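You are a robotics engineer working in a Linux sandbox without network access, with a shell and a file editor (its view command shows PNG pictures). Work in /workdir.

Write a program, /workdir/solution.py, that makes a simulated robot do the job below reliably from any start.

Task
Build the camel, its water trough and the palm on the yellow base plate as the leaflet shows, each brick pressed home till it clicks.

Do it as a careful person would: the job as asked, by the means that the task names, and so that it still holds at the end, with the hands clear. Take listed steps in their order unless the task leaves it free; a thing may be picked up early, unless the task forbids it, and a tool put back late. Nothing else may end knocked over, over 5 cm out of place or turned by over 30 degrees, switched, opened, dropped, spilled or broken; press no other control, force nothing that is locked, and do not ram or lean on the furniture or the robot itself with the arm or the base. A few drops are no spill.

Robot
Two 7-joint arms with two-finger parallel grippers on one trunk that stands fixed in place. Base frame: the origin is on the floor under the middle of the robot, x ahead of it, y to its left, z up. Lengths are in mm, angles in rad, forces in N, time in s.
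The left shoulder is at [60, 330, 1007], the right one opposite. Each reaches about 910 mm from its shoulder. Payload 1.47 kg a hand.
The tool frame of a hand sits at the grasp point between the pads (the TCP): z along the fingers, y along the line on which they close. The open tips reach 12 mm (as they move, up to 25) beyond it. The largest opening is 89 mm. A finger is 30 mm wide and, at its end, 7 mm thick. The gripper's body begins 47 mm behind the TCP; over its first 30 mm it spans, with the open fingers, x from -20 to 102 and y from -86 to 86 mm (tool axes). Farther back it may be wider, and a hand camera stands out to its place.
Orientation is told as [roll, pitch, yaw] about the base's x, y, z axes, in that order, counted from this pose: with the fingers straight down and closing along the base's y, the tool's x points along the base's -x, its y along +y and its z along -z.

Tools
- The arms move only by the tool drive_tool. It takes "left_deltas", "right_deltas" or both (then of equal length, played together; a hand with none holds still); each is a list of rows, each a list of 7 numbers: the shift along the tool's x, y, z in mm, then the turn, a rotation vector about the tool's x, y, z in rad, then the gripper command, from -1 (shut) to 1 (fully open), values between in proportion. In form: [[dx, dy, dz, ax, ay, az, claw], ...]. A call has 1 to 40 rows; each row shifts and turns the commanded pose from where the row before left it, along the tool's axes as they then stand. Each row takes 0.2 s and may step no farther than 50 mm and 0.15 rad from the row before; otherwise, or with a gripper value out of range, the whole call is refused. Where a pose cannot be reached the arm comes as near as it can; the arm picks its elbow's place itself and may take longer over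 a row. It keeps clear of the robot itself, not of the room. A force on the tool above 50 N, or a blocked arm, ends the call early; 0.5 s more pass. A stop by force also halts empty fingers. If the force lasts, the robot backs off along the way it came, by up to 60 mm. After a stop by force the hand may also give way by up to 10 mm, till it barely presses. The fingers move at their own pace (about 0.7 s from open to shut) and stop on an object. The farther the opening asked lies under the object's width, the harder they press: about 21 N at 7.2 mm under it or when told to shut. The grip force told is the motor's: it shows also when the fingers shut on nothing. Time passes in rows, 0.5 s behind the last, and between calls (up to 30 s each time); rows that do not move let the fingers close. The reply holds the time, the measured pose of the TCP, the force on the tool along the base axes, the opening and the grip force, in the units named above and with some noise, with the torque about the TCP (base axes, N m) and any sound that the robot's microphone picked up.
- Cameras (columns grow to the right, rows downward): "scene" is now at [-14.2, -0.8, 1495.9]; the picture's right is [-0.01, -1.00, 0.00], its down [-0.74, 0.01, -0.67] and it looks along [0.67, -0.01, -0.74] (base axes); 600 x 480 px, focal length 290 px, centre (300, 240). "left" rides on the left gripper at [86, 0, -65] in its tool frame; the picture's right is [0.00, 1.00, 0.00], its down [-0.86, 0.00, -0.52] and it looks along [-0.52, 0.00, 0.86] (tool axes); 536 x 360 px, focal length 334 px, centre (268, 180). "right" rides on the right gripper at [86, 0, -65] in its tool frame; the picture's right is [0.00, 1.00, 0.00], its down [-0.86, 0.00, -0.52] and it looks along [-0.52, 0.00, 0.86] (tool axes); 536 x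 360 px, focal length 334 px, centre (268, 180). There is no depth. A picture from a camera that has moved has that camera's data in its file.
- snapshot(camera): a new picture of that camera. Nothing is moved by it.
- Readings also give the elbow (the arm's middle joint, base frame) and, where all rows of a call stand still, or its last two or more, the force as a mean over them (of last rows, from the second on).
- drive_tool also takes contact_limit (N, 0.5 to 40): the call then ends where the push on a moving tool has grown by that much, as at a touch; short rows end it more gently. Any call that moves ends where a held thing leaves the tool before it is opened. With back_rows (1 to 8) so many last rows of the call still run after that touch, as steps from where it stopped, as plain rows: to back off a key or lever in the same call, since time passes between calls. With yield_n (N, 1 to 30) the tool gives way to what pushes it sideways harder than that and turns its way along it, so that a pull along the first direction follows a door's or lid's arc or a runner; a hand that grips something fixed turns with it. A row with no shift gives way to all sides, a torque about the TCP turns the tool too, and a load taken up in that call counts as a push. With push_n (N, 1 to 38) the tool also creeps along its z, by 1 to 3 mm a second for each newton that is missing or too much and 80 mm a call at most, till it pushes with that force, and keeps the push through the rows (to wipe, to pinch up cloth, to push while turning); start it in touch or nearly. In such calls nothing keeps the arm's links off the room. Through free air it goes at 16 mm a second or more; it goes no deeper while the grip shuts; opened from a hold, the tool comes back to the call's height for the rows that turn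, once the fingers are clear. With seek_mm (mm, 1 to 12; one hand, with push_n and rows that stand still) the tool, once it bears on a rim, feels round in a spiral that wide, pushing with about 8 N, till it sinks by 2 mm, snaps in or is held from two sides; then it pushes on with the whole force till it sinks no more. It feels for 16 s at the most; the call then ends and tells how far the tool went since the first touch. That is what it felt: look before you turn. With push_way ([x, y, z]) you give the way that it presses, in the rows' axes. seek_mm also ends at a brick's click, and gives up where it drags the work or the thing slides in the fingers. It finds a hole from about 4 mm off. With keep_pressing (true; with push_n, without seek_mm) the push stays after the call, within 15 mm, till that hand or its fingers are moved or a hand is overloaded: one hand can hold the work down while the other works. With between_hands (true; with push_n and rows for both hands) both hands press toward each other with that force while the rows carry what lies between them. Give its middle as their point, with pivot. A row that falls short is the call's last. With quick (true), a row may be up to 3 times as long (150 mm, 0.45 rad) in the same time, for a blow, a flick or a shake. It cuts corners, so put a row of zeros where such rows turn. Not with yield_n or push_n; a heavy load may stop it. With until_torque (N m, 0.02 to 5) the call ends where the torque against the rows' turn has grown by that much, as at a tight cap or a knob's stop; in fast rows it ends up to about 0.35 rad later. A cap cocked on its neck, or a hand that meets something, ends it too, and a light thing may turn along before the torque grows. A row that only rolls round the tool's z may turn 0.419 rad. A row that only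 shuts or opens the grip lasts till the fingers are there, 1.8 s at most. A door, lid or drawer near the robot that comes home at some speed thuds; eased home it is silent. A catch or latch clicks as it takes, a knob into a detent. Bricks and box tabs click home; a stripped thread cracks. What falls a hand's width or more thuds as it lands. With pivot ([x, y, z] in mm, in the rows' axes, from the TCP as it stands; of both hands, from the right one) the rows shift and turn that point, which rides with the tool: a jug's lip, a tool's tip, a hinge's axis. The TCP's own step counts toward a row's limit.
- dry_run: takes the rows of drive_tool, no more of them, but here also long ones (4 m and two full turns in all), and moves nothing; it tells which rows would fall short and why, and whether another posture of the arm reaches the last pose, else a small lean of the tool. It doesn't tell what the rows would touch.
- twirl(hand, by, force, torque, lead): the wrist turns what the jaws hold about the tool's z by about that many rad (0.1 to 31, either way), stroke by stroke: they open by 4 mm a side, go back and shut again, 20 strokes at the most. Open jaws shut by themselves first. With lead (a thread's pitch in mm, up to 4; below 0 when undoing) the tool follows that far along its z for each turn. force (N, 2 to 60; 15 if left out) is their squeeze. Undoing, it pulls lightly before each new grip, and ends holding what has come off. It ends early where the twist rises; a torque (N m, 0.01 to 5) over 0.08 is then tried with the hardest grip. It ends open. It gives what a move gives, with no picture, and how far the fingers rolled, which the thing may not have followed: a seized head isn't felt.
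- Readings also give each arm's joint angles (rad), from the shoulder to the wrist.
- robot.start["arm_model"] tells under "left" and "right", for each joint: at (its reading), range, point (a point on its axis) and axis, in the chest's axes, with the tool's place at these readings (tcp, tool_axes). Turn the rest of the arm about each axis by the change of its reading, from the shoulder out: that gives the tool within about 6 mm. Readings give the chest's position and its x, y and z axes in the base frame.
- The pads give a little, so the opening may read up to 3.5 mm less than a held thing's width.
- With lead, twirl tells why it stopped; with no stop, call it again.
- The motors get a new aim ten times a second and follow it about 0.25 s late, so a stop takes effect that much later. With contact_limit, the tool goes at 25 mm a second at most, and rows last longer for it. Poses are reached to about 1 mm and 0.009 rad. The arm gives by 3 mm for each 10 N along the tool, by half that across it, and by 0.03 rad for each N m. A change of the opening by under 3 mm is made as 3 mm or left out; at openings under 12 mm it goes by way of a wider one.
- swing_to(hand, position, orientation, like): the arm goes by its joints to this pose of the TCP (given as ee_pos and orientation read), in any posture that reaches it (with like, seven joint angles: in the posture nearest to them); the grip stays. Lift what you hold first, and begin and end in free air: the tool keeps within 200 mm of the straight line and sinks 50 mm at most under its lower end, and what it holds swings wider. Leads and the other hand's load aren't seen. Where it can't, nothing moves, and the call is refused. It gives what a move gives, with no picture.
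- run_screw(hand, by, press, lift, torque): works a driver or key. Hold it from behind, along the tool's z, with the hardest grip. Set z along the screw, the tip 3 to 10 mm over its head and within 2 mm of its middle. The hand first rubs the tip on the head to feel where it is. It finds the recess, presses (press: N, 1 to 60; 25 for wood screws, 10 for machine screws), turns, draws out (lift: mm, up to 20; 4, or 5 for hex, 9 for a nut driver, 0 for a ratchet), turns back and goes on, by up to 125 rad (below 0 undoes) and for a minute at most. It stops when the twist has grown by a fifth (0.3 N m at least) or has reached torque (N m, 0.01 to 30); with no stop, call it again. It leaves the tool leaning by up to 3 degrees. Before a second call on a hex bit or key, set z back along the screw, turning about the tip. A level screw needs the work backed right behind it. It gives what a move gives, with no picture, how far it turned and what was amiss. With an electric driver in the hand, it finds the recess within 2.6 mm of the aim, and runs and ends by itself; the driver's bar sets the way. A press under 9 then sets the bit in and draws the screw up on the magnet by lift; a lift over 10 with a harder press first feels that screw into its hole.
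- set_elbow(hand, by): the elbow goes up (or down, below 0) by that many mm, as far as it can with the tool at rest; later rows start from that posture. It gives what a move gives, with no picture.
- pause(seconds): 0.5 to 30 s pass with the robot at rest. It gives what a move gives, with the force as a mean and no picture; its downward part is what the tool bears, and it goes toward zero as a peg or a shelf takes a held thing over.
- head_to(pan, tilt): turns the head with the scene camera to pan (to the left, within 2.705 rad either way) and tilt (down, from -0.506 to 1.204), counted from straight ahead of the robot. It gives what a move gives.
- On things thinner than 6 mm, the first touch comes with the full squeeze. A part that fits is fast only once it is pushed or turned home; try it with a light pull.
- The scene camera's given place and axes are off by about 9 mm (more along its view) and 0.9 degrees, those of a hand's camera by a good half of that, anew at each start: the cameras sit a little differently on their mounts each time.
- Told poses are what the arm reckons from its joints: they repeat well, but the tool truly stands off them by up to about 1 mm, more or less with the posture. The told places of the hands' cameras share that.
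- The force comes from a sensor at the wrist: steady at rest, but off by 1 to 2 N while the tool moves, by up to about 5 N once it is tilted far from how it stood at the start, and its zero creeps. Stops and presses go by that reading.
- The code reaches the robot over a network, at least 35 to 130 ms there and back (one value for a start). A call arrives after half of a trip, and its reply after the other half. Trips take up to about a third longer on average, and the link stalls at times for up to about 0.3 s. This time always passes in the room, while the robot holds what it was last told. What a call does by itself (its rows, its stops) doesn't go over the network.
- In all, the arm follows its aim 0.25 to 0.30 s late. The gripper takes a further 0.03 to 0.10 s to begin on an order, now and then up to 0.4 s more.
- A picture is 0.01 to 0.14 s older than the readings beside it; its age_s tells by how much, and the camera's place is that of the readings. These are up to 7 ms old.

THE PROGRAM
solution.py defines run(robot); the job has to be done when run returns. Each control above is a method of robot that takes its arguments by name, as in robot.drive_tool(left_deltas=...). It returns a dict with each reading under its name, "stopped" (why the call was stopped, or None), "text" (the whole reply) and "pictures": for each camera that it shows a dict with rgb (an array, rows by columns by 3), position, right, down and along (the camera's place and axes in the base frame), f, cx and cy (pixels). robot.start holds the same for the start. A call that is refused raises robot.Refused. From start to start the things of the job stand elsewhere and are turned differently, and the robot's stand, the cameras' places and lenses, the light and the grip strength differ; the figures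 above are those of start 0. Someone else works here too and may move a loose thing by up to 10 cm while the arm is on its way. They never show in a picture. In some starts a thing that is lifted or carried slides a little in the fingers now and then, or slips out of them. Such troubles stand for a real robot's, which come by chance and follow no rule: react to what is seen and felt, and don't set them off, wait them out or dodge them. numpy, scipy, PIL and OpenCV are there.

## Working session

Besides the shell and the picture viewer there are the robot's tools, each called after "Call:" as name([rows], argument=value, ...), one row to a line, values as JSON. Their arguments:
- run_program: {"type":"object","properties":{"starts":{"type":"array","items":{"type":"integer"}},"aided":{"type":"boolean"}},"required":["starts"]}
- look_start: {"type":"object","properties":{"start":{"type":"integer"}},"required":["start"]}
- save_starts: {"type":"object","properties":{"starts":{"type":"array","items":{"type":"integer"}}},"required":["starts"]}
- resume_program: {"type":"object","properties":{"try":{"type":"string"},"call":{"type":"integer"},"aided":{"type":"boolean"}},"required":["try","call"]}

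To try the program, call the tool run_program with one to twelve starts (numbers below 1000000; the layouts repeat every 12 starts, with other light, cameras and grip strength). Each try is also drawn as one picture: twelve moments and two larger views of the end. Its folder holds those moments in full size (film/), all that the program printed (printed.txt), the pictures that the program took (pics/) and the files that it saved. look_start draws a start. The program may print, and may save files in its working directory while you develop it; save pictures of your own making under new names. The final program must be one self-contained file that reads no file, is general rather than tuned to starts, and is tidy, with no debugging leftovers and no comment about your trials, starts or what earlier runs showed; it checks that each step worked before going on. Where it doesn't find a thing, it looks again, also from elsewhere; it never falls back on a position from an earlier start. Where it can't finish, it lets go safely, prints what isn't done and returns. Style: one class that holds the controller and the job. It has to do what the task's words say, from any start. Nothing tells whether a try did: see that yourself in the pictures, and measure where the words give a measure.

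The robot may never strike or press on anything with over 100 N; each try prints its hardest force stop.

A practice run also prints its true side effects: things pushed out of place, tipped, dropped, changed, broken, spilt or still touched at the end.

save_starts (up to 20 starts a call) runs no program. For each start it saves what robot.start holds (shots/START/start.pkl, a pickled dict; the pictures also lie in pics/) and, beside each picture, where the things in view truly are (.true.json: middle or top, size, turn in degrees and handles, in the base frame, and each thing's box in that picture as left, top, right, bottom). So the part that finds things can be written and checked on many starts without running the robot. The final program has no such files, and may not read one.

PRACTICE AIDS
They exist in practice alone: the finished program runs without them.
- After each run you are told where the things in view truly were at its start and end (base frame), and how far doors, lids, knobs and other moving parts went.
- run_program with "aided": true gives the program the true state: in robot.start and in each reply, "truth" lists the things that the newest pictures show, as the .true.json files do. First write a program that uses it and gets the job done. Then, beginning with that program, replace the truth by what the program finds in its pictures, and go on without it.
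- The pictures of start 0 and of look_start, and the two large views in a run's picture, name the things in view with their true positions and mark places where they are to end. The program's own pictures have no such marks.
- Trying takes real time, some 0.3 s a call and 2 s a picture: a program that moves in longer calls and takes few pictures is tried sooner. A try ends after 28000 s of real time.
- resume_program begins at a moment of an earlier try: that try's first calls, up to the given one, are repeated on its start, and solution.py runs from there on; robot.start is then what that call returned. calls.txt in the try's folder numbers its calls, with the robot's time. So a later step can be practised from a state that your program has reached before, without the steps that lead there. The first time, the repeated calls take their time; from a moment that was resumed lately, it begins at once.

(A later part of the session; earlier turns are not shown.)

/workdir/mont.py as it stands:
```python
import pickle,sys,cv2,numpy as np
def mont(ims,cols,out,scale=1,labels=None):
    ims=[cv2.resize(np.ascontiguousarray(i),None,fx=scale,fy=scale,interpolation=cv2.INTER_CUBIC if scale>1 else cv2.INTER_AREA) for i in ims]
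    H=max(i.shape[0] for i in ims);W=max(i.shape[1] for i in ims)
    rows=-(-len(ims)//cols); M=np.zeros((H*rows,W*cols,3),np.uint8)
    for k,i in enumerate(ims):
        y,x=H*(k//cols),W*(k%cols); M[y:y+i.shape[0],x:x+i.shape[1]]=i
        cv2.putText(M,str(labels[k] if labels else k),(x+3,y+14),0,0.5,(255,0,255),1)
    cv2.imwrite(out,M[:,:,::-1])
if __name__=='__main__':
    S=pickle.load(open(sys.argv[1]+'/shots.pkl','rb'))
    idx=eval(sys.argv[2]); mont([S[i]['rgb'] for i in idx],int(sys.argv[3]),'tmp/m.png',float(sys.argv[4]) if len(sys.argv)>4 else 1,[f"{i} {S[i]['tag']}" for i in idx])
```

View /workdir/tmp/m.png

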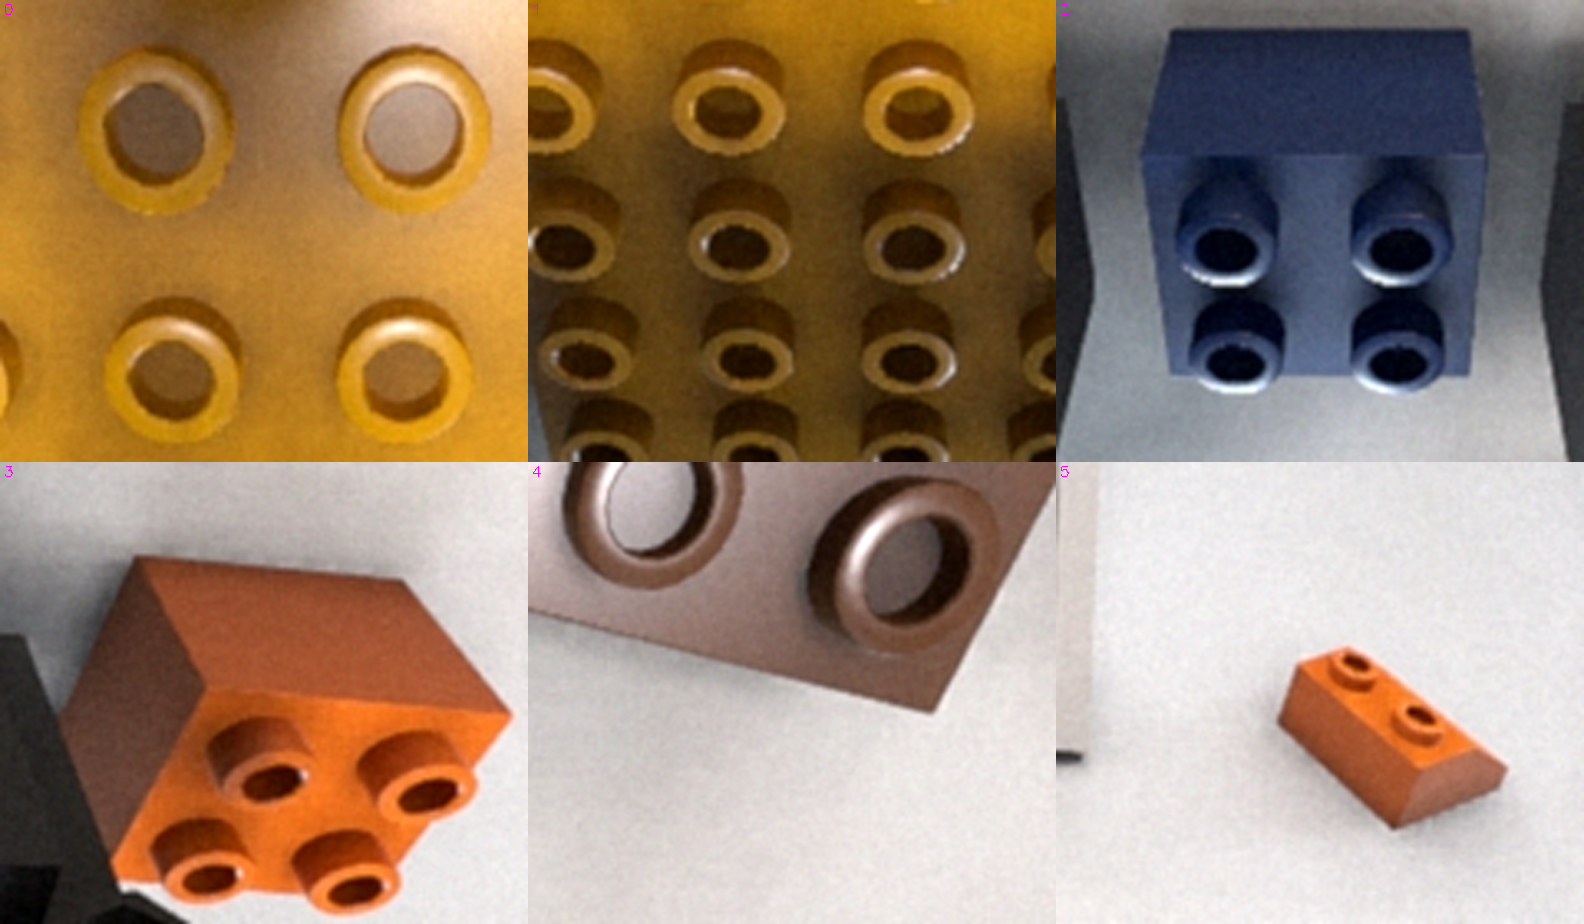

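```bash
cd /workdir; cat > vis.py <<'E'
from functools import lru_cache
from types import SimpleNamespace

import cv2
import numpy as np
from scipy.spatial.transform import Rotation

PITCH, HEIGHT, PLATE_HEIGHT, LIP = 16.0, 19.2, 6.4, 4.8
STUD_HEIGHT, STUD_RADIUS, HOLE_RADIUS, PLAY = 4.2, 4.7, 2.95, 0.1
# name: studs along, studs across, height, sloped (the slope falls towards +x)
SHAPES = {"plate": (14, 4, PLATE_HEIGHT, False), "2x2": (2, 2, HEIGHT, False),
          "2x4": (4, 2, HEIGHT, False), "2x8": (8, 2, HEIGHT, False),
          "slope2": (2, 2, HEIGHT, True), "slope3": (3, 2, HEIGHT, True)}
EDGE, HOLE, RIM, FOOT = range(4)


def frame(position=(0, 0, 0), turn=(0, 0, 0)):
    """A 4x4 pose from a position and a rotation vector."""
    pose = np.eye(4)
    pose[:3, :3] = Rotation.from_rotvec(turn).as_matrix()
    pose[:3, 3] = position
    return pose


def flat(x, y, z, yaw=0.0):
    return frame((x, y, z), (0, 0, yaw))


def apply(pose, points):
    return np.asarray(points) @ pose[:3, :3].T + pose[:3, 3]


def yaw_of(pose):
    return np.arctan2(pose[1, 0], pose[0, 0])


inv = np.linalg.inv


@lru_cache(None)
def solid(shape):
    """Corners, faces, studs and sampled edges of a part; the origin is mid-underside."""
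    along, across, height, sloped = SHAPES[shape]
    a, b = along * PITCH / 2 - PLAY, across * PITCH / 2 - PLAY
    outline = [(-a, 0), (a, 0), (a, height), (-a, height)]
    if sloped:
        outline[2:3] = [(a, LIP), (PITCH - a - PLAY, height)]
    outline = np.array(outline, float)
    sides = np.roll(outline, -1, 0) - outline
    normals = np.c_[sides[:, 1], np.zeros(len(sides)), -sides[:, 0]]
    normals /= np.linalg.norm(normals, axis=1, keepdims=True)
    rings = [np.c_[outline[:, 0], np.full(len(outline), y), outline[:, 1]] for y in (-b, b)]
    flanks = np.array([[0, -1.0, 0], [0, 1.0, 0]])
    rows = []

    def line(start, end, one, other):
        length = np.linalg.norm(end - start)
        for s in np.linspace(1.2, length - 1.2, max(2, int(length / 2))):
            rows.append(np.r_[start + (end - start) * s / length, (end - start) / length, one, other, EDGE])

    for i in range(len(outline)):
        line(rings[0][i], rings[1][i], normals[i - 1], normals[i])
        for ring, flank in zip(rings, flanks):
            line(ring[i], ring[(i + 1) % len(outline)], normals[i], flank)
    studs = np.array([[(i + 0.5 - along / 2) * PITCH, (j + 0.5 - across / 2) * PITCH, height]
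                      for i in range(1 if sloped else along) for j in range(across)])
    up = np.array([0, 0, 1.0])
    for stud in studs:
        for angle in np.arange(12) * np.pi / 6:
            out = np.array([np.cos(angle), np.sin(angle), 0])
            tangent = np.cross(up, out)
            rows.append(np.r_[stud + out * HOLE_RADIUS + up * STUD_HEIGHT, tangent, up, up, HOLE])
            rows.append(np.r_[stud + out * STUD_RADIUS + up * (STUD_HEIGHT - 0.3), tangent, up, up, RIM])
            rows.append(np.r_[stud + out * STUD_RADIUS, tangent, out, out, FOOT])
    rows = np.array(rows)
    planes = np.vstack([np.c_[normals, (normals * rings[0]).sum(1)], np.c_[flanks, [b, b]]])
    return SimpleNamespace(corners=np.vstack(rings), planes=planes, studs=studs, half=np.array([a, b]),
                           points=rows[:, :3], tangents=rows[:, 3:6], one=rows[:, 6:9],
                           other=rows[:, 9:12], kinds=rows[:, 12].astype(int))


def behind_hull(points, eye, planes):
    """Which points a convex body (rows: outward normal, distance) hides from the eye."""
    start = points @ planes[:, :3].T - planes[:, 3] + 0.05
    rate = (eye - points) @ planes[:, :3].T
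    with np.errstate(divide="ignore", invalid="ignore"):
        crossing = -start / rate
    enter = np.where(rate < 0, crossing, 0).max(1)
    leave = np.where(rate >= 0, crossing, 1).min(1)
    return leave > np.maximum(enter, 0)


def behind_part(points, eye, shape, margin=0.0):
    """Which points (in the part's frame) its body or studs hide from the eye."""
    model = solid(shape)
    hidden = behind_hull(points, eye, model.planes + [0, 0, 0, margin])
    ray = eye - points
    foot = model.studs[0, 2]
    with np.errstate(divide="ignore", invalid="ignore"):
        span = np.sort(np.clip((np.array([foot, foot + STUD_HEIGHT - 0.5]) - points[:, 2:]) / ray[:, 2:], 0, 1))
    offset = model.studs[None, :, :2] - points[:, None, :2]
    nearest = (offset * ray[:, None, :2]).sum(2) / ((ray[:, :2] ** 2).sum(1, keepdims=True) + 1e-9)
    nearest = np.clip(nearest, span[:, :1], span[:, 1:])
    gap = np.linalg.norm(offset - nearest[..., None] * ray[:, None, :2], axis=2).min(1)
    return hidden | ((gap < STUD_RADIUS - 0.1 + margin) & (span[:, 1] > span[:, 0]))


def project(view, points, camera=None):
    local = apply(inv(view.camera if camera is None else camera), points)
    return local[..., :2] / np.maximum(local[..., 2:], 1e-3) * view.f + view.centre


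def sample(image, pixels):
    pixels = np.asarray(pixels, np.float32)
    grid = pixels.reshape(-1, pixels.shape[-2], 2)
    values = cv2.remap(image, grid, None, cv2.INTER_LINEAR, borderMode=cv2.BORDER_REPLICATE)
    return values.reshape(pixels.shape[:-1] + image.shape[2:])


def make_view(picture, camera, free=None):
    """A picture with its camera pose, its edge field and the mask of unhidden pixels."""
    rgb = picture["rgb"].astype(np.float32)
    smooth = cv2.GaussianBlur(np.sqrt(rgb + 8) * 16, (0, 0), 0.7)
    gx, gy = (cv2.Sobel(smooth, -1, i, 1 - i, scale=1 / 8) for i in (1, 0))
    xx, yy, xy = (cv2.GaussianBlur(t.mean(2), (0, 0), 0.6) for t in (gx * gx, gy * gy, gx * gy))
    grain = np.sqrt(np.percentile((xx + yy)[rgb.min(2) < 250], 40))
    floor = max(3.0 * grain, 1.5)
    field = np.dstack([xx - yy, 2 * xy]) / (xx + yy + floor ** 2)[..., None]
    if free is None:
        free = np.ones(rgb.shape[:2], np.uint8)
    free[:3], free[-3:], free[:, :3], free[:, -3:] = 0, 0, 0, 0
    return SimpleNamespace(rgb=rgb, smooth=smooth, field=field, floor=floor, free=free, camera=camera,
                           f=picture["f"], centre=np.array([picture["cx"], picture["cy"]]) - 0.5)


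def visible_edges(view, parts, pose, screens=(), kinds=(EDGE, HOLE, RIM, FOOT)):
    """Edge samples of an assembly (list of shape, place) that the view can show, in its frame."""
    eye = inv(pose) @ view.camera
    blockers = list(parts) + [(shape, inv(pose) @ place) for shape, place in screens]
    found = []
    for index, (shape, place) in enumerate(parts):
        model = solid(shape)
        ray = apply(inv(place), eye[:3, 3]) - model.points
        ray /= np.linalg.norm(ray, axis=1, keepdims=True)
        keep = np.maximum((ray * model.one).sum(1), (ray * model.other).sum(1)) > 0.05
        keep &= (model.kinds != FOOT) | ((ray * model.one).sum(1) > 0.2)
        keep &= np.isin(model.kinds, kinds)
        points = apply(place, model.points)
        keep &= sample(view.free, project(view, points, eye)) > 0
        for other, (other_shape, other_place) in enumerate(blockers):
            back = inv(other_place)
            keep[keep] = ~behind_part(apply(back, points[keep]), apply(back, eye[:3, 3]), other_shape,
                                      0.0 if other < len(parts) else 1.0)
        found.append(np.c_[points, model.tangents @ place[:3, :3].T, model.kinds,
                           np.full(len(keep), index)][keep])
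    found = np.vstack(found)
    return SimpleNamespace(points=found[:, :3], tangents=found[:, 3:6], kinds=found[:, 6].astype(int),
                           owners=found[:, 7].astype(int))


def edge_pixels(view, edges, eye):
    """Pixels of the edge samples and their normals (outward for stud rings)."""
    pixels = project(view, edges.points, eye)
    along = project(view, edges.points + 0.1 * edges.tangents, eye) - pixels
    along /= np.linalg.norm(along, axis=1, keepdims=True) + 1e-9
    return pixels, np.c_[-along[:, 1], along[:, 0]]


def support(view, pixels, normals, field=None):
    """How well the picture's edges agree with each sample: 1 is a clear edge of the same direction."""
    doubled = np.c_[normals[:, 0] ** 2 - normals[:, 1] ** 2, 2 * normals[:, 0] * normals[:, 1]]
    return (sample(view.field if field is None else field, pixels) * doubled).sum(-1)


def nearest_edges(view, pixels, normals, kinds, reach):
    """For each sample the offset of the best picture edge along its normal, and its weight."""
    steps = np.arange(-2 * reach - 1.5, 2 * reach + 1.6, 0.5)
    profile = sample(view.smooth, pixels[:, None] + steps[None, :, None] * normals[:, None])
    change = profile[:, 2:] - profile[:, :-2]
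    strength = np.where(kinds[:, None] == HOLE, np.maximum(change.mean(2), 0), np.sqrt((change ** 2).mean(2)))
    before, here, after = strength[:, :-2], strength[:, 1:-1], strength[:, 2:]
    steps = steps[2:-2]
    merit = np.sqrt(here) * np.exp(-0.5 * (steps / reach) ** 2) * ((here > before) & (here >= after))
    pick = np.arange(len(pixels)), merit.argmax(1)
    bend = np.minimum(before[pick] - 2 * here[pick] + after[pick], -1e-6)
    offsets = steps[pick[1]] + 0.25 * np.clip((before[pick] - after[pick]) / bend, -1, 1)
    weights = here[pick] ** 2 / (here[pick] ** 2 + (2 * view.floor) ** 2) * (merit[pick] > 0)
    return offsets, weights


def align(sightings, eyes, spread, reaches=(3, 3, 2, 2, 1.5, 1.2, 1.2)):
    """Fit parameters so that model edges meet picture edges.

    sightings: (view, edges) pairs; eyes(parameters): the camera pose of each in its model's frame;
    spread: how far each parameter may be expected to lie from zero.
    """
    spread = np.asarray(spread, float)
    values = np.zeros(len(spread))
    for reach in reaches:
        now = eyes(values)
        nudged = [eyes(values + step) for step in np.diag(spread * 1e-3)]
        slopes, offsets, weights = [], [], []
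        for i, (view, edges) in enumerate(sightings):
            if len(edges.points):
                pixels, normals = edge_pixels(view, edges, now[i])
                offset, weight = nearest_edges(view, pixels, normals, edges.kinds, reach)
                slopes.append(np.stack([((project(view, edges.points, e[i]) - pixels) * normals).sum(1) * 1e3
                                        for e in nudged], 1))
                offsets.append(offset)
                weights.append(weight)
        if not slopes:
            break
        slopes, offsets, weights = np.vstack(slopes), np.concatenate(offsets), np.concatenate(weights)
        step = np.zeros(len(values))
        for _ in range(5):
            trust = weights / (1 + ((offsets - slopes @ step) / (0.4 * reach)) ** 2)
            step = np.linalg.solve(slopes.T @ (slopes * trust[:, None]) + np.eye(len(values)),
                                   slopes.T @ (trust * offsets) - values / spread)
        values = values + step * spread
    return values


def refine(view, parts, pose, spread, screens=(), reaches=(3, 3, 2, 2, 1.5, 1.2, 1.2)):
    """The assembly's pose after an edge fit; spread gives its freedom along and about its own axes."""
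    edges = visible_edges(view, parts, pose, screens, (EDGE, HOLE))
    spread = np.asarray(spread, float)

    def moved(values):
        full = np.zeros(6)
        full[spread > 0] = values
        return pose @ frame(full[:3], full[3:])

    return moved(align([(view, edges)], lambda v: [inv(moved(v)) @ view.camera], spread[spread > 0], reaches))


def quality(view, parts, pose, screens=()):
    """Mean edge support of an assembly at a pose, and the number of samples in view."""
    edges = visible_edges(view, parts, pose, screens)
    if len(edges.points) < 10:
        return 0.0, 0
    return support(view, *edge_pixels(view, edges, inv(pose) @ view.camera)).mean(), len(edges.points)


def search(view, parts, pose, radius, yaws, screens=(), step=None):
    """The best pose on a grid of shifts and turns in the assembly's own plane, and its score."""
    scale = view.f / np.linalg.norm(view.camera[:3, 3] - pose[:3, 3])
    step = step or 1.5 / scale
    field = cv2.GaussianBlur(view.field, (0, 0), 0.6 * step * scale)
    line = np.arange(-int(radius / step), int(radius / step) + 1) * step
    shifts = np.array([(x, y, 0) for x in line for y in line])
    best = (-1.0, pose)
    for yaw in yaws:
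        turned = pose @ flat(0, 0, 0, yaw)
        edges = visible_edges(view, parts, turned, screens)
        if len(edges.points) < 20:
            continue
        thin = slice(None, None, 1 + len(edges.points) // 700)
        edges = SimpleNamespace(points=edges.points[thin], tangents=edges.tangents[thin])
        eye = inv(turned) @ view.camera
        pixels, normals = edge_pixels(view, edges, eye)
        scores = support(view, project(view, edges.points + shifts[:, None], eye), normals, field).mean(1)
        if scores.max() > best[0]:
            best = (scores.max(), turned @ frame(shifts[scores.argmax()]))
    return best[1], best[0]
E
cat > dv.py <<'E'
import pickle,time
from vis import *
from mont import mont
np.set_printoptions(precision=3,suppress=True,linewidth=200)
def told(p):
    T=np.eye(4); M=np.stack([p['right'],p['down'],p['along']],1); u,_,v=np.linalg.svd(M); T[:3,:3]=u@v; T[:3,3]=p['position']; return T
def tcp(p):
    T=np.eye(4); T[:3,3]=p['pose'][0]; T[:3,:3]=p['pose'][1]; return T
def draw(view,items,scale=2,crop=None):
    im=cv2.resize(view.rgb.astype(np.uint8),None,fx=scale,fy=scale,interpolation=cv2.INTER_CUBIC)
    for parts,pose in items:
        e=visible_edges(view,parts,pose)
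        if not len(e.points): continue
        for (u,v),k in zip(project(view,apply(pose,e.points)),e.kinds):
            cv2.circle(im,(int(round(((u+.5)*scale-.5)*16)),int(round(((v+.5)*scale-.5)*16))),8,[(255,0,255),(0,255,255),(0,255,0),(255,0,0)][k],-1,cv2.LINE_AA,4)
    return im
def fingerfree(p):
    f=np.ones((360,536),np.uint8); f[250:,:140]=0; f[250:,385:]=0; return f
E
cat > t1.py <<'E'
from dv import *
S=pickle.load(open('runs/003_start0/shots.pkl','rb'))[:9]
plate=[('plate',np.eye(4))]
P=flat(703,-20,740,np.radians(-113))
views=[make_view(p,told(p),fingerfree(p)) for p in S]
print([round(float(v.floor),2) for v in views])
for p in S[:4]: print((inv(tcp(p))@told(p))[:3].ravel())
eyes=[]
for v in views:
    t=time.time()
    Q,s=search(v,plate,P,8,np.radians([-1,0,1]))
    for k in range(2): Q=refine(v,plate,Q,[5,5,5,.02,.02,.02])
    d=inv(P)@Q; print(s,quality(v,plate,Q),d[:3,3],Rotation.from_matrix(d[:3,:3]).as_rotvec(),time.time()-t); eyes.append(inv(Q)@v.camera)
from scipy.optimize import least_squares
cams=[v.camera for v in views]
def model(x): return [inv(P@flat(*x[6:8],0,x[8]))@c@frame(x[:3],x[3:6]) for c in cams]
pts=solid('plate').corners
def res(x): return np.concatenate([(apply(inv(a),pts)-apply(inv(b),pts)).ravel() for a,b in zip(model(x),eyes)])
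x=least_squares(res,np.zeros(9)).x; print(x,np.abs(res(x)).mean())
for v,c in zip(views,cams): v.camera=c@frame(x[:3],x[3:6])
P=P@flat(*x[6:8],0,x[8]); cams=[v.camera for v in views]
x=align([(v,visible_edges(v,plate,P,kinds=(EDGE,HOLE))) for v in views],model,[5,5,5,.02,.02,.02,5,5,.02]); print(x)
for v,c in zip(views,cams): v.camera=c@frame(x[:3],x[3:6])
P=P@flat(*x[6:8],0,x[8]); print(P[:3,3],np.degrees(yaw_of(P)))
ims=[]
for v in views:
    Q=refine(v,plate,P,[5,5,0,0,0,.02]); Q6=refine(v,plate,P,[5,5,5,.02,.02,.02]); d=inv(P)@Q6
    e=visible_edges(v,plate,Q6); px,n=edge_pixels(v,e,inv(Q6)@v.camera); o,w=nearest_edges(v,px,n,e.kinds,1.2)
    print(Q[:3,3]-P[:3,3],np.degrees(yaw_of(Q)).round(2),quality(v,plate,Q)[0].round(2),'|',d[:3,3],Rotation.from_matrix(d[:3,:3]).as_rotvec(),[(np.median(o[e.kinds==k]).round(2),np.median(abs(o[e.kinds==k])).round(2)) for k in range(4)])
    ims.append(draw(v,[(plate,Q)],3))
mont([ims[1][:,500:1400],ims[3][200:,:900]],2,'tmp/m.png')
E
python3 t1.py | sed 's/np.float[0-9]*//g'
```

```text
[2.61, 2.99, 2.68, 2.89, 2.54, 2.67, 2.94, 2.58, 2.58]
[ -0.001  -0.855  -0.518  85.36    1.     -0.001  -0.      0.355  -0.     -0.518   0.855 -65.261]
[ -0.001  -0.857  -0.515  84.741   1.      0.     -0.002   1.18    0.001  -0.515   0.857 -65.402]
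[ -0.     -0.856  -0.518  85.077   1.      0.     -0.     -0.019   0.     -0.518   0.856 -65.446]
[ -0.001  -0.856  -0.516  85.438   1.     -0.     -0.001  -0.89    0.001  -0.516   0.856 -65.57 ]
0.6590394295740034 ((0.7904746536031395), 1071) [-1.069 -1.592  3.065] [ 0.003  0.    -0.005] 0.32613277435302734
0.5765177439687583 ((0.8109763527893518), 1107) [-0.659 -1.363  3.562] [ 0.003  0.002 -0.005] 0.31269192695617676
0.6476142169030409 ((0.7935496338148447), 1417) [ 0.926 -3.035  2.832] [-0.002  0.008 -0.003] 0.1604321002960205
0.5424990074130538 ((0.7976956368142144), 1684) [ 3.307 -1.417  3.382] [-0.009  0.013 -0.002] 0.16840100288391113
0.6186199230241886 ((0.805558761925682), 1480) [4.319 0.673 2.588] [-0.014  0.01  -0.002] 0.14793133735656738
0.6320181698203213 ((0.7978355176008466), 1100) [-1.006 -1.793  3.051] [ 0.003  0.001 -0.005] 0.16573214530944824
0.6237268286215865 ((0.811832621213595), 1537) [-2.094  2.666  2.708] [ 0.009 -0.005 -0.006] 0.17502641677856445
0.5730086370745449 ((0.7883114950725338), 1793) [2.674 3.25  2.796] [-0.021  0.    -0.002] 0.20264816284179688
0.5863614249500952 ((0.7248724933970725), 1875) [2.637 2.703 2.287] [-0.023 -0.001 -0.003] 0.15726685523986816
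[ 2.822 -0.215  3.428 -0.001 -0.001 -0.016  0.568  0.184  0.009] 0.2604782908709235
[ 1.115 -0.365  0.19  -0.002 -0.007  0.015  0.31   0.863 -0.017]
[703.627 -21.21  740.   ] -113.44820553437434
[-0.091 -0.002  0.   ] -113.44 0.79 | [ 0.143 -0.046 -0.354] [-0.004 -0.003 -0.001] [((-0.15), (0.33)), ((-0.13), (0.22)), ((-0.15), (0.47)), ((-0.31), (0.32))]
[ 0.293 -0.629  0.   ] -113.44 0.81 | [0.4   0.48  0.114] [-0.004 -0.002 -0.   ] [((-0.09), (0.33)), ((-0.21), (0.27)), ((-0.14), (0.48)), ((-0.43), (0.43))]
[ 0.073 -0.014  0.   ] -113.45 0.79 | [-0.062 -0.119  0.268] [-0.006  0.002  0.001] [((-0.27), (0.28)), ((-0.23), (0.28)), ((-0.15), (0.49)), ((-0.6), (0.6))]
[-0.035 -0.126  0.   ] -113.5 0.8 | [ 0.185 -0.047 -0.007] [-0.005  0.005  0.002] [((-0.3), (0.31)), ((-0.35), (0.37)), ((-0.24), (0.4)), ((-0.58), (0.58))]
[-0.372 -0.408  0.   ] -113.52 0.81 | [ 0.316 -0.014 -0.475] [-0.008  0.006  0.003] [((-0.3), (0.31)), ((-0.36), (0.38)), ((-0.21), (0.41)), ((-0.55), (0.56))]
[0.019 0.138 0.   ] -113.42 0.8 | [-0.001  0.018 -0.401] [-0.004 -0.004 -0.   ] [((-0.16), (0.29)), ((-0.16), (0.24)), ((-0.18), (0.48)), ((-0.44), (0.44))]
[0.053 0.168 0.   ] -113.45 0.81 | [-0.187  0.01  -0.087] [ 0.005  0.002 -0.001] [((0.29), (0.39)), ((-0.17), (0.27)), ((-0.23), (0.45)), ((-0.38), (0.38))]
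[-0.045  0.039  0.   ] -113.4 0.77 | [-0.071 -0.206  0.129] [-0.013  0.004  0.002] [((-0.04), (0.33)), ((-0.43), (0.44)), ((-0.31), (0.47)), ((-0.41), (0.43))]
[-0.124  0.185  0.   ] -113.4 0.73 | [-0.357 -0.265 -0.41 ] [-0.014  0.003  0.002] [((-0.04), (0.38)), ((-0.34), (0.36)), ((-0.27), (0.4)), ((-0.23), (0.31))]
```

View /workdir/tmp/m.png

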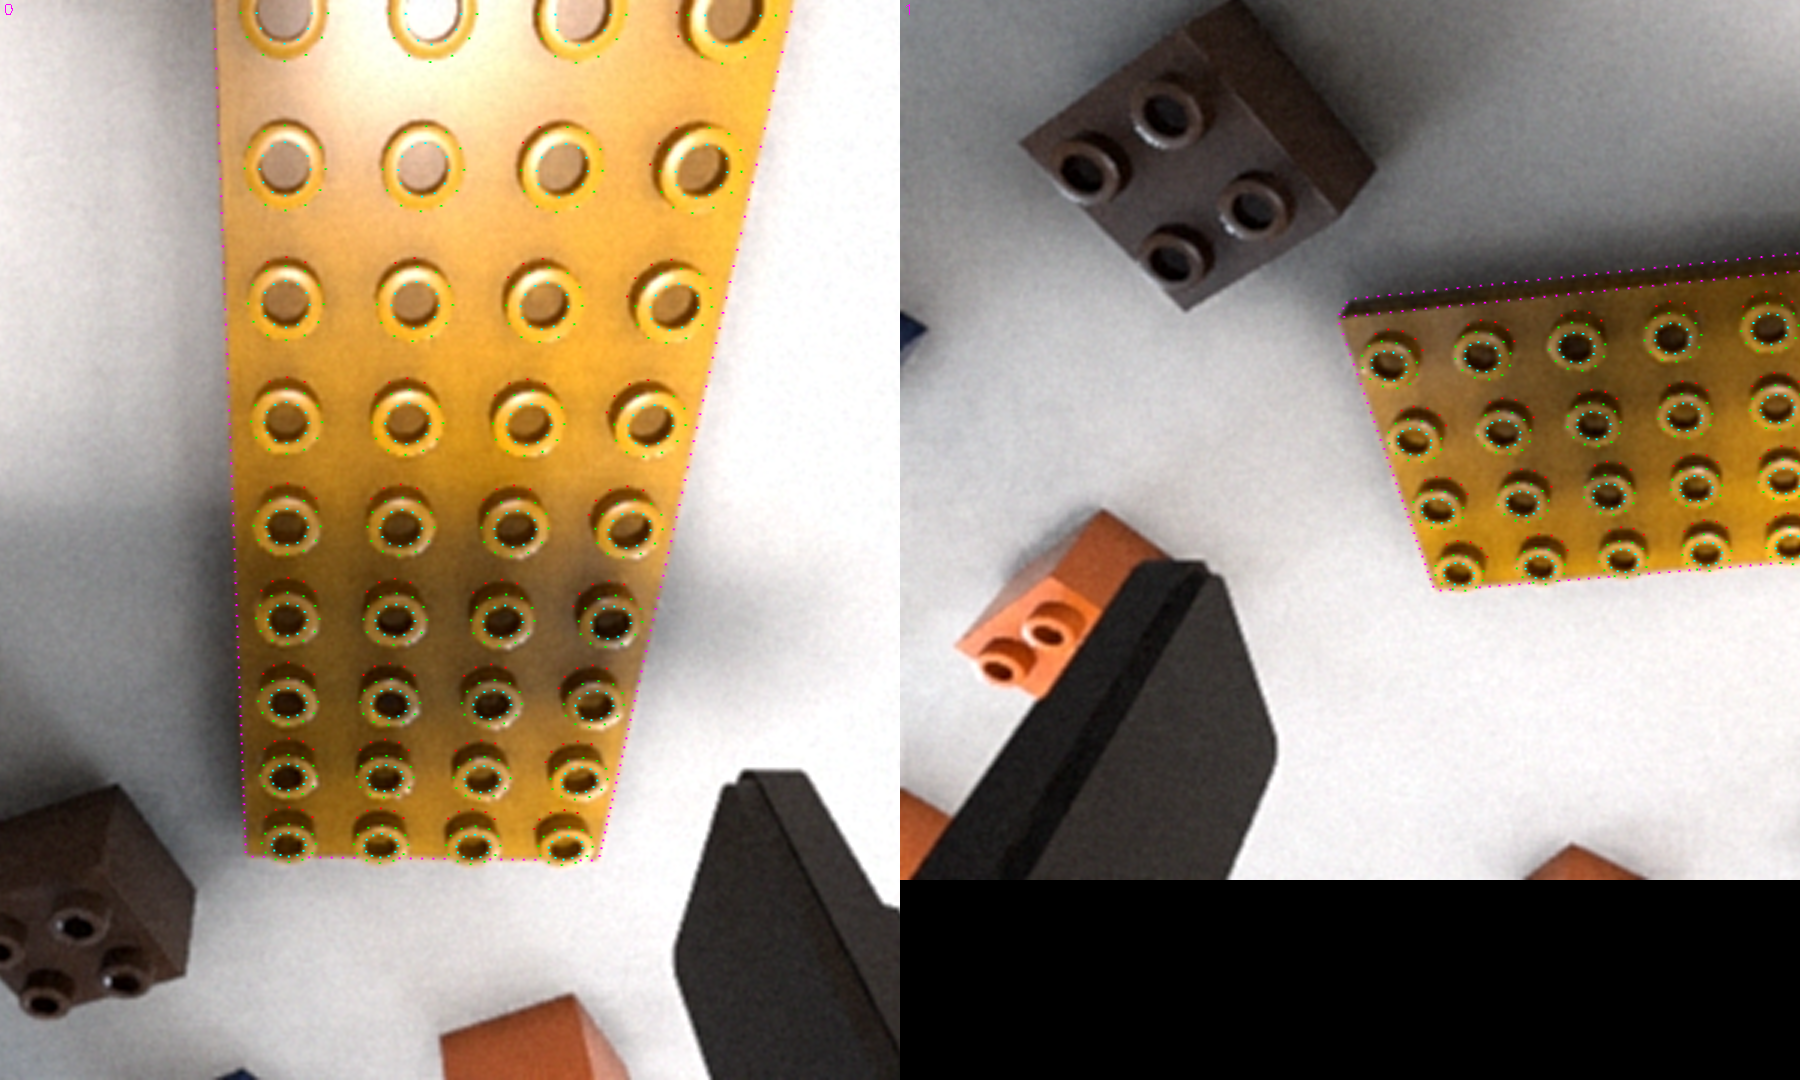

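```bash
cd /workdir; cat > t2.py <<'E'
from dv import *
from scipy.optimize import least_squares
S=pickle.load(open('runs/003_start0/shots.pkl','rb'))[:9]
plate=[('plate',np.eye(4))]
P=flat(703,-20,740,np.radians(-113))
views=[make_view(p,told(p),fingerfree(p)) for p in S]
obs=[]
for v in views:
    Q,s=search(v,plate,P,8,np.radians([-1,0,1]))
    for k in range(2): Q=refine(v,plate,Q,[5,5,5,.02,.02,.02])
    eye=inv(Q)@v.camera
    e=visible_edges(v,plate,Q,kinds=(EDGE,HOLE,FOOT)); px,n=edge_pixels(v,e,eye); o,w=nearest_edges(v,px,n,e.kinds,1.2)
    obs.append((eye,e,px+n*o[:,None],n,w))
names=['f','cx','cy','k1','k2','studh','holer','footr','thick','grow']
def res(x,free):
    g=np.zeros(len(names)); g[free]=x[:len(free)]; out=[]
    for i,(eye,e,px,n,w) in enumerate(obs):
        y=x[len(free)+6*i:][:6]; pts=e.points.copy(); outw=np.cross(e.tangents,[0,0,1])
        h=e.kinds==HOLE; pts[h,2]+=g[5]; pts[h]+=outw[h]*g[6]; f=e.kinds==FOOT; pts[f]+=outw[f]*g[7]
        b=e.kinds==EDGE; pts[b&(e.points[:,2]<0.1),2]-=g[8]
        pts[b,0]+=g[9]*np.sign(pts[b,0])*(abs(pts[b,0])>111.8); pts[b,1]+=g[9]*np.sign(pts[b,1])*(abs(pts[b,1])>31.8)
        l=apply(inv(eye@frame(y[:3],y[3:]/100)),pts); u=l[:,:2]/l[:,2:]; r2=(u**2).sum(1,keepdims=True)
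        uv=u*(1+g[3]*r2+g[4]*r2**2)*(333.9+g[0])+[267.5+g[1],179.5+g[2]]
        out.append(((uv-px)*n).sum(1)*np.sqrt(w))
    return np.concatenate(out)
for free in ([],[5,6,7,8,9],[3,5,6,7,8,9],[0,3,5,6,7,8,9],list(range(10))):
    r=least_squares(res,np.zeros(len(free)+54),args=(free,),loss='soft_l1',f_scale=0.3,max_nfev=12)
    print(r.cost.round(1),np.median(abs(r.fun)).round(3),{names[k]:round(float(v),3) for k,v in zip(free,r.x)})
E
python3 t2.py
```

```text
557.7 0.326 {}
307.8 0.194 {'studh': 0.249, 'holer': -0.158, 'footr': -0.318, 'thick': -0.572, 'grow': -0.3}
307.6 0.194 {'k1': -0.001, 'studh': 0.246, 'holer': -0.159, 'footr': -0.316, 'thick': -0.576, 'grow': -0.299}
307.1 0.194 {'f': -1.172, 'k1': -0.002, 'studh': 0.236, 'holer': -0.159, 'footr': -0.31, 'thick': -0.574, 'grow': -0.295}
305.3 0.192 {'f': 5.01, 'cx': 0.422, 'cy': 3.786, 'k1': -0.008, 'k2': 0.009, 'studh': 0.257, 'holer': -0.158, 'footr': -0.312, 'thick': -0.63, 'grow': -0.307}
```

```bash
cd /workdir; sed -i 's/STUD_HEIGHT, STUD_RADIUS, HOLE_RADIUS, PLAY = 4.2, 4.7, 2.95, 0.1/STUD_HEIGHT, STUD_RADIUS, HOLE_RADIUS, PLAY = 4.5, 4.6, 2.8, 0.1/' vis.py
cat > t2b.py <<'E'
src=open('t2.py').read()
src=src.replace("for free in ([],[5,6,7,8,9],[3,5,6,7,8,9],[0,3,5,6,7,8,9],list(range(10))):","for free in ([5,6,7,8,9],):")
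for g in (0.5,1,1.6,2.2):
    print(g)
    exec(src.replace("obs=[]",f"obs=[]\nfor v in views: v.smooth=cv2.GaussianBlur((v.rgb/255)**{g}*255,(0,0),0.7)"))
E
python3 t2b.py
```

```text
0.5
319.3 0.198 {'studh': -0.048, 'holer': -0.025, 'footr': -0.26, 'thick': -0.571, 'grow': -0.31}
1
257.1 0.176 {'studh': -0.153, 'holer': 0.031, 'footr': -0.12, 'thick': -0.422, 'grow': -0.235}
1.6
230.2 0.161 {'studh': -0.23, 'holer': 0.08, 'footr': -0.014, 'thick': -0.267, 'grow': -0.193}
2.2
223.3 0.152 {'studh': -0.279, 'holer': 0.119, 'footr': 0.064, 'thick': -0.128, 'grow': -0.178}
```

```bash
cd /workdir
python3 - <<'E'
s=open('vis.py').read()
s=s.replace("4.5, 4.6, 2.8, 0.1","4.2, 4.7, 2.9, 0.2")
s=s.replace("""    return SimpleNamespace(rgb=rgb, smooth=smooth, field""","""    light = cv2.GaussianBlur((rgb / 255) ** 2, (0, 0), 0.7)
    return SimpleNamespace(rgb=rgb, light=light, field""")
s=s.replace("""    profile = sample(view.smooth, pixels[:, None] + steps[None, :, None] * normals[:, None])
    change = profile[:, 2:] - profile[:, :-2]
""","""    profile = sample(view.light, pixels[:, None] + steps[None, :, None] * normals[:, None])
    change = (profile[:, 2:] - profile[:, :-2]) * 64 / (profile.mean((1, 2), keepdims=True) + 0.004) ** 0.75
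""")
open('vis.py','w').write(s)
E
python3 t1.py | sed 's/np.float[0-9]*//g' | tail -12 | cut -c1-100
cat > ctl0.py <<'E'

import pickle
np.set_printoptions(precision=3,suppress=True,linewidth=200)
DOWN=frame(turn=(0,np.pi,0))
def tip(w): return np.interp(w,[0,16,32,48,64,82.8,88.7],[24.5,25.1,24.9,23.3,20.2,14.7,12.4])
def tool(x,y,z,yaw,pitch=0,roll=0): return flat(x,y,z,yaw)@frame(turn=(0,pitch,0))@frame(turn=(roll,0,0))@DOWN
class C:
    def __init__(s,robot):
        s.r=robot; s.last=robot.start; s.w={'left':88.7,'right':88.7}; s.shots=[]; s.verbose=False
        s.cmd={h:s.pose(h) for h in ('left','right')}; s.mount={h:np.eye(4) for h in s.cmd}
    def pose(s,h):
        T=np.eye(4); T[:3,3]=s.last[h+'_ee_pos']; T[:3,:3]=Rotation.from_euler('xyz',s.last[h+'_orientation']).as_matrix()@DOWN[:3,:3]; return T
    def show(s,h,tag=''):
        L=s.last
        extra={k:v for k,v in L.items() if k not in s.r.start and k not in('truth',) and 'allow a turn' not in k and 'mean force' not in k}
        print(tag,'t',L['clock'],L[h+'_ee_pos'],L[h+'_orientation'],'F',L[h+'_force'],'M',L[h+'_moment'],'w',L[h+'_width'],'g',L[h+'_gripper_force'],(L['stopped'] or '')[:90],extra or '')
    def go(s,h,T,w=None,step=40,hold=1,**kw):
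        if w is not None: s.w[h]=w
        A=s.cmd[h]; rv=Rotation.from_matrix(A[:3,:3].T@T[:3,:3]).as_rotvec(); dp=T[:3,3]-A[:3,3]
        n=int(max(1,np.ceil(np.linalg.norm(dp)/step),np.ceil(np.linalg.norm(rv)/0.14)))
        rows=[];Rc=A[:3,:3]; cl=s.w[h]/44.35-1
        for i in range(n):
            rows.append(list(Rc.T@dp/n)+list(rv/n)+[cl]); Rc=Rc@Rotation.from_rotvec(rv/n).as_matrix()
        rows+=[[0]*6+[cl]]*hold
        s.rows(h,rows,**kw)
        if s.last['stopped'] or 'push_n' in kw: s.cmd[h]=s.pose(h)
        else: s.cmd[h]=T.copy()
    def sync(s,h): s.cmd[h]=s.pose(h)
    def rows(s,h,rows,**kw):
        s.last=s.r.drive_tool(**{h+'_deltas':[[float(x) for x in r] for r in rows]},**kw)
        if s.verbose or s.last['stopped']: s.show(h)
    def still(s,h,n=1,w=None,**kw):
        if w is not None: s.w[h]=w
        s.rows(h,[[0]*6+[s.w[h]/44.35-1]]*n,**kw)
    def look(s,c,tag=''):
        r=s.r.snapshot(camera=c); p=dict(r['pictures'][c]); p['cam']=c; p['tag']=tag; p['truth']=r.get('truth')
        T=np.eye(4); M=np.stack([p['right'],p['down'],p['along']],1); u,_,v=np.linalg.svd(M); T[:3,:3]=u@v; T[:3,3]=p['position']
        free=np.ones(p['rgb'].shape[:2],np.uint8)
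        if c!='scene':
            p['tool']=s.pose(c); p['width']=w=s.last[c+'_width']; p['q']=s.last[c+'_joint angles']; p['mount']=s.mount[c]; T=T@s.mount[c]
            for sg in (-1,1):
                P=np.array([(x,sg*y,z) for x in(-16,16) for y,z in((w/2-1,tip(w)+1),(w/2+9,tip(w)+1),(w/2-1,-40),(w/2+45,-40))])
                l=apply(inv(T)@s.pose(c),P); uv=l[:,:2]/l[:,2:]*p['f']+[267.5,179.5]
                cv2.fillConvexPoly(free,cv2.convexHull(uv.astype(np.int32)),0)
        s.shots.append(p); pickle.dump(s.shots,open('shots.pkl','wb')); v=make_view(p,T,free); v.tool=p.get('tool'); return v
    def truth(s,name,near):
        T=[t for t in s.r.start['truth'] if t['name']==name] if isinstance(s.r.start['truth'],list) else None
        t=min(T,key=lambda t:np.hypot(t['centre'][0]-near[0],t['centre'][1]-near[1])); return flat(*t['centre'][:2],740,np.radians(t['yaw']))
    def calibrate(s,h,P,poses):
        from scipy.optimize import least_squares
        plate=[('plate',np.eye(4))]; views=[]; eyes=[]
        for T in poses:
            s.go(h,T); v=s.look(h,'cal'); Q,sc=search(v,plate,P,8,np.radians([-1,0,1]))
            for k in range(2): Q=refine(v,plate,Q,[5,5,5,.02,.02,.02])
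            views.append(v); eyes.append(inv(Q)@v.camera)
        cams=[v.camera for v in views]; pts=solid('plate').corners
        def model(x): return [inv(P@flat(*x[6:8],0,x[8]))@c@frame(x[:3],x[3:6]) for c in cams]
        def res(x): return np.concatenate([(apply(inv(a),pts)-apply(inv(b),pts)).ravel() for a,b in zip(model(x),eyes)]+[x[3:6]*50])
        x=least_squares(res,np.zeros(9)).x; print('cal',x,np.abs(res(x)).mean())
        s.mount[h]=s.mount[h]@frame(x[:3],x[3:6]); return P@flat(*x[6:8],0,x[8])
def pr(T): return np.r_[T[:3,3],np.degrees(Rotation.from_matrix(T[:3,:3]).as_euler('xyz'))].round(2)
E
cat > e3.py <<'E'
def run(robot):
    c=C(robot); h='right'; d=np.radians; I=np.eye(4); plate=[('plate',I)]
    P=flat(703,-20,740,d(-113))
    P=c.calibrate(h,P,[tool(660,-60,830,d(y)) for y in(-20,-113,-200,-293)]); print(pr(P))
    c.go(h,tool(660,-60,830,d(-200)))
    G=tool(80,0,21,0)
    c.go(h,frame((0,0,40))@P@G,w=82); c.go(h,P@G); c.still(h,4,w=0); c.go(h,frame((0,0,35))@P@G)
    P=flat(600,40,740,d(-90)); c.go(h,frame((0,0,35))@P@G,step=20); c.go(h,P@G,step=10); c.still(h,3,w=82); c.go(h,frame((0,0,50))@P@G)
    P=refine(c.look(h),plate,P,[5,5,0,0,0,.03]); print('plate',pr(P))
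    parts=list(plate)
    jobs=[((586,-197,-76),48,[(0,0,0)]),((660,-197,-83),-80,[(2,0,0),(1.5,0,0),(1,0,0),(.6,0,0),(.3,0,0),(0,0,0)]),
          ((598,-106,-89),-16,[(0,2,0),(0,1.5,0),(0,1,0),(0,.6,0),(0,.3,0),(0,0,0)]),((546,-322,-83),96,[(0,0,8),(0,0,5),(0,0,3),(0,0,2),(0,0,1),(0,0,0)])]
    for (x,y,yaw),col,offs in jobs:
        B=flat(x,y,740,d(yaw)); b=[('2x2',I)]; G=tool(0,0,31.5,0)
        c.go(h,frame((0,0,45))@B@G,w=44); c.sync(h); v=c.look(h,'pre'); B=refine(v,b,B,[3,3,0,0,0,.05]); print('brick',pr(B),quality(v,b,B))
        c.go(h,B@G); c.still(h,3,w=0); H=inv(c.pose(h))@B; c.go(h,frame((0,0,50))@B@G)
        for k,(ox,oy,oa) in enumerate(offs):
            T=flat(col,0,6.4)
            c.go(h,frame((0,0,40 if k==0 else 12))@P@T@inv(H))
            if k==0: c.go(h,frame((0,0,12))@P@T@inv(H))
            v=c.look(h,'hover'); c.sync(h); Bh=refine(v,b,v.tool@H,[3,1,3,.01,.05,.01]); H=inv(v.tool)@Bh
            P=refine(v,parts,P,[3,3,0,0,0,.03],[('2x2',Bh)]); print('held',pr(H@DOWN),quality(v,b,Bh),'plate',pr(P),quality(v,parts,P,[('2x2',Bh)]))
            W=P@T@flat(ox,oy,0,d(oa))@inv(H)
            c.go(h,frame((0,0,8.5))@W); c.sync(h); c.go(h,frame((0,0,5.5))@W)
            print('want',(ox,oy,oa),'got',pr(inv(P@T)@c.pose(h)@H))
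            done=False
            for dz in (3,1,-2,-6,-10,-14,-18,-21):
                c.go(h,frame((0,0,dz))@W,step=3,hold=0)
                L=c.last; snd={k:v for k,v in L.items() if 'sound' in k or 'heard' in k or 'micro' in k}
                print('  ',dz,pr(inv(P@T)@c.pose(h)@H),L[h+'_force'],snd or '', [l for l in L['text'].split('\n') if 'click' in l] or '')
                if 'click' in L['text']: done=True; break
                if L[h+'_force'][2]>32: break
            if done: break
            c.go(h,frame((0,0,8))@W,step=10)
        parts.append(('2x2',T))
        c.go(h,frame((0,0,0))@W); c.still(h,2,w=44); c.go(h,frame((0,0,50))@W)
        v=c.look(h,'after'); P=refine(v,parts,P,[3,3,0,0,0,.03]); print('after',pr(inv(P@T)@refine(v,b,P@T,[3,3,3,.03,.03,.03])))
E
cat vis.py ctl0.py e3.py > solution.py
```

```text
[ 2.973 -0.212  3.954 -0.001 -0.002 -0.014  0.729  0.3    0.007] 0.1822139927815964
[ 1.189 -0.223  0.057 -0.002 -0.007  0.014  0.258  0.788 -0.016]
[703.62  -21.329 740.   ] -113.51381659939497
[-0.05   0.002  0.   ] -113.54 0.8 | [ 0.031 -0.022 -0.123] [ 0.    -0.003 -0.001] [((-0.08), (0.16)
[ 0.335 -0.674  0.   ] -113.55 0.82 | [0.44  0.565 0.068] [ 0.    -0.001 -0.001] [((-0.1), (0.2)), (
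[0.15  0.008 0.   ] -113.56 0.8 | [-0.116 -0.047  0.35 ] [-0.002  0.002  0.   ] [((-0.05), (0.13)), 
[-0.076 -0.182  0.   ] -113.58 0.81 | [ 0.209  0.027 -0.041] [-0.     0.003  0.001] [((-0.11), (0.18
[-0.416 -0.426  0.   ] -113.57 0.82 | [ 0.437 -0.061 -0.3  ] [-0.002  0.003  0.001] [((-0.09), (0.14
[0.05  0.122 0.   ] -113.5 0.81 | [-0.028  0.08  -0.337] [ 0.001 -0.003 -0.   ] [((-0.03), (0.15)), 
[0.048 0.154 0.   ] -113.52 0.82 | [-0.172 -0.037 -0.051] [-0.    -0.001  0.   ] [((0.03), (0.16)), 
[-0.021  0.06   0.   ] -113.45 0.79 | [ 0.031 -0.105  0.234] [-0.003  0.001  0.001] [((-0.02), (0.13
[-0.082  0.187  0.   ] -113.44 0.74 | [-0.144 -0.182  0.066] [-0.005  0.002  0.002] [((-0.03), (0.15
```

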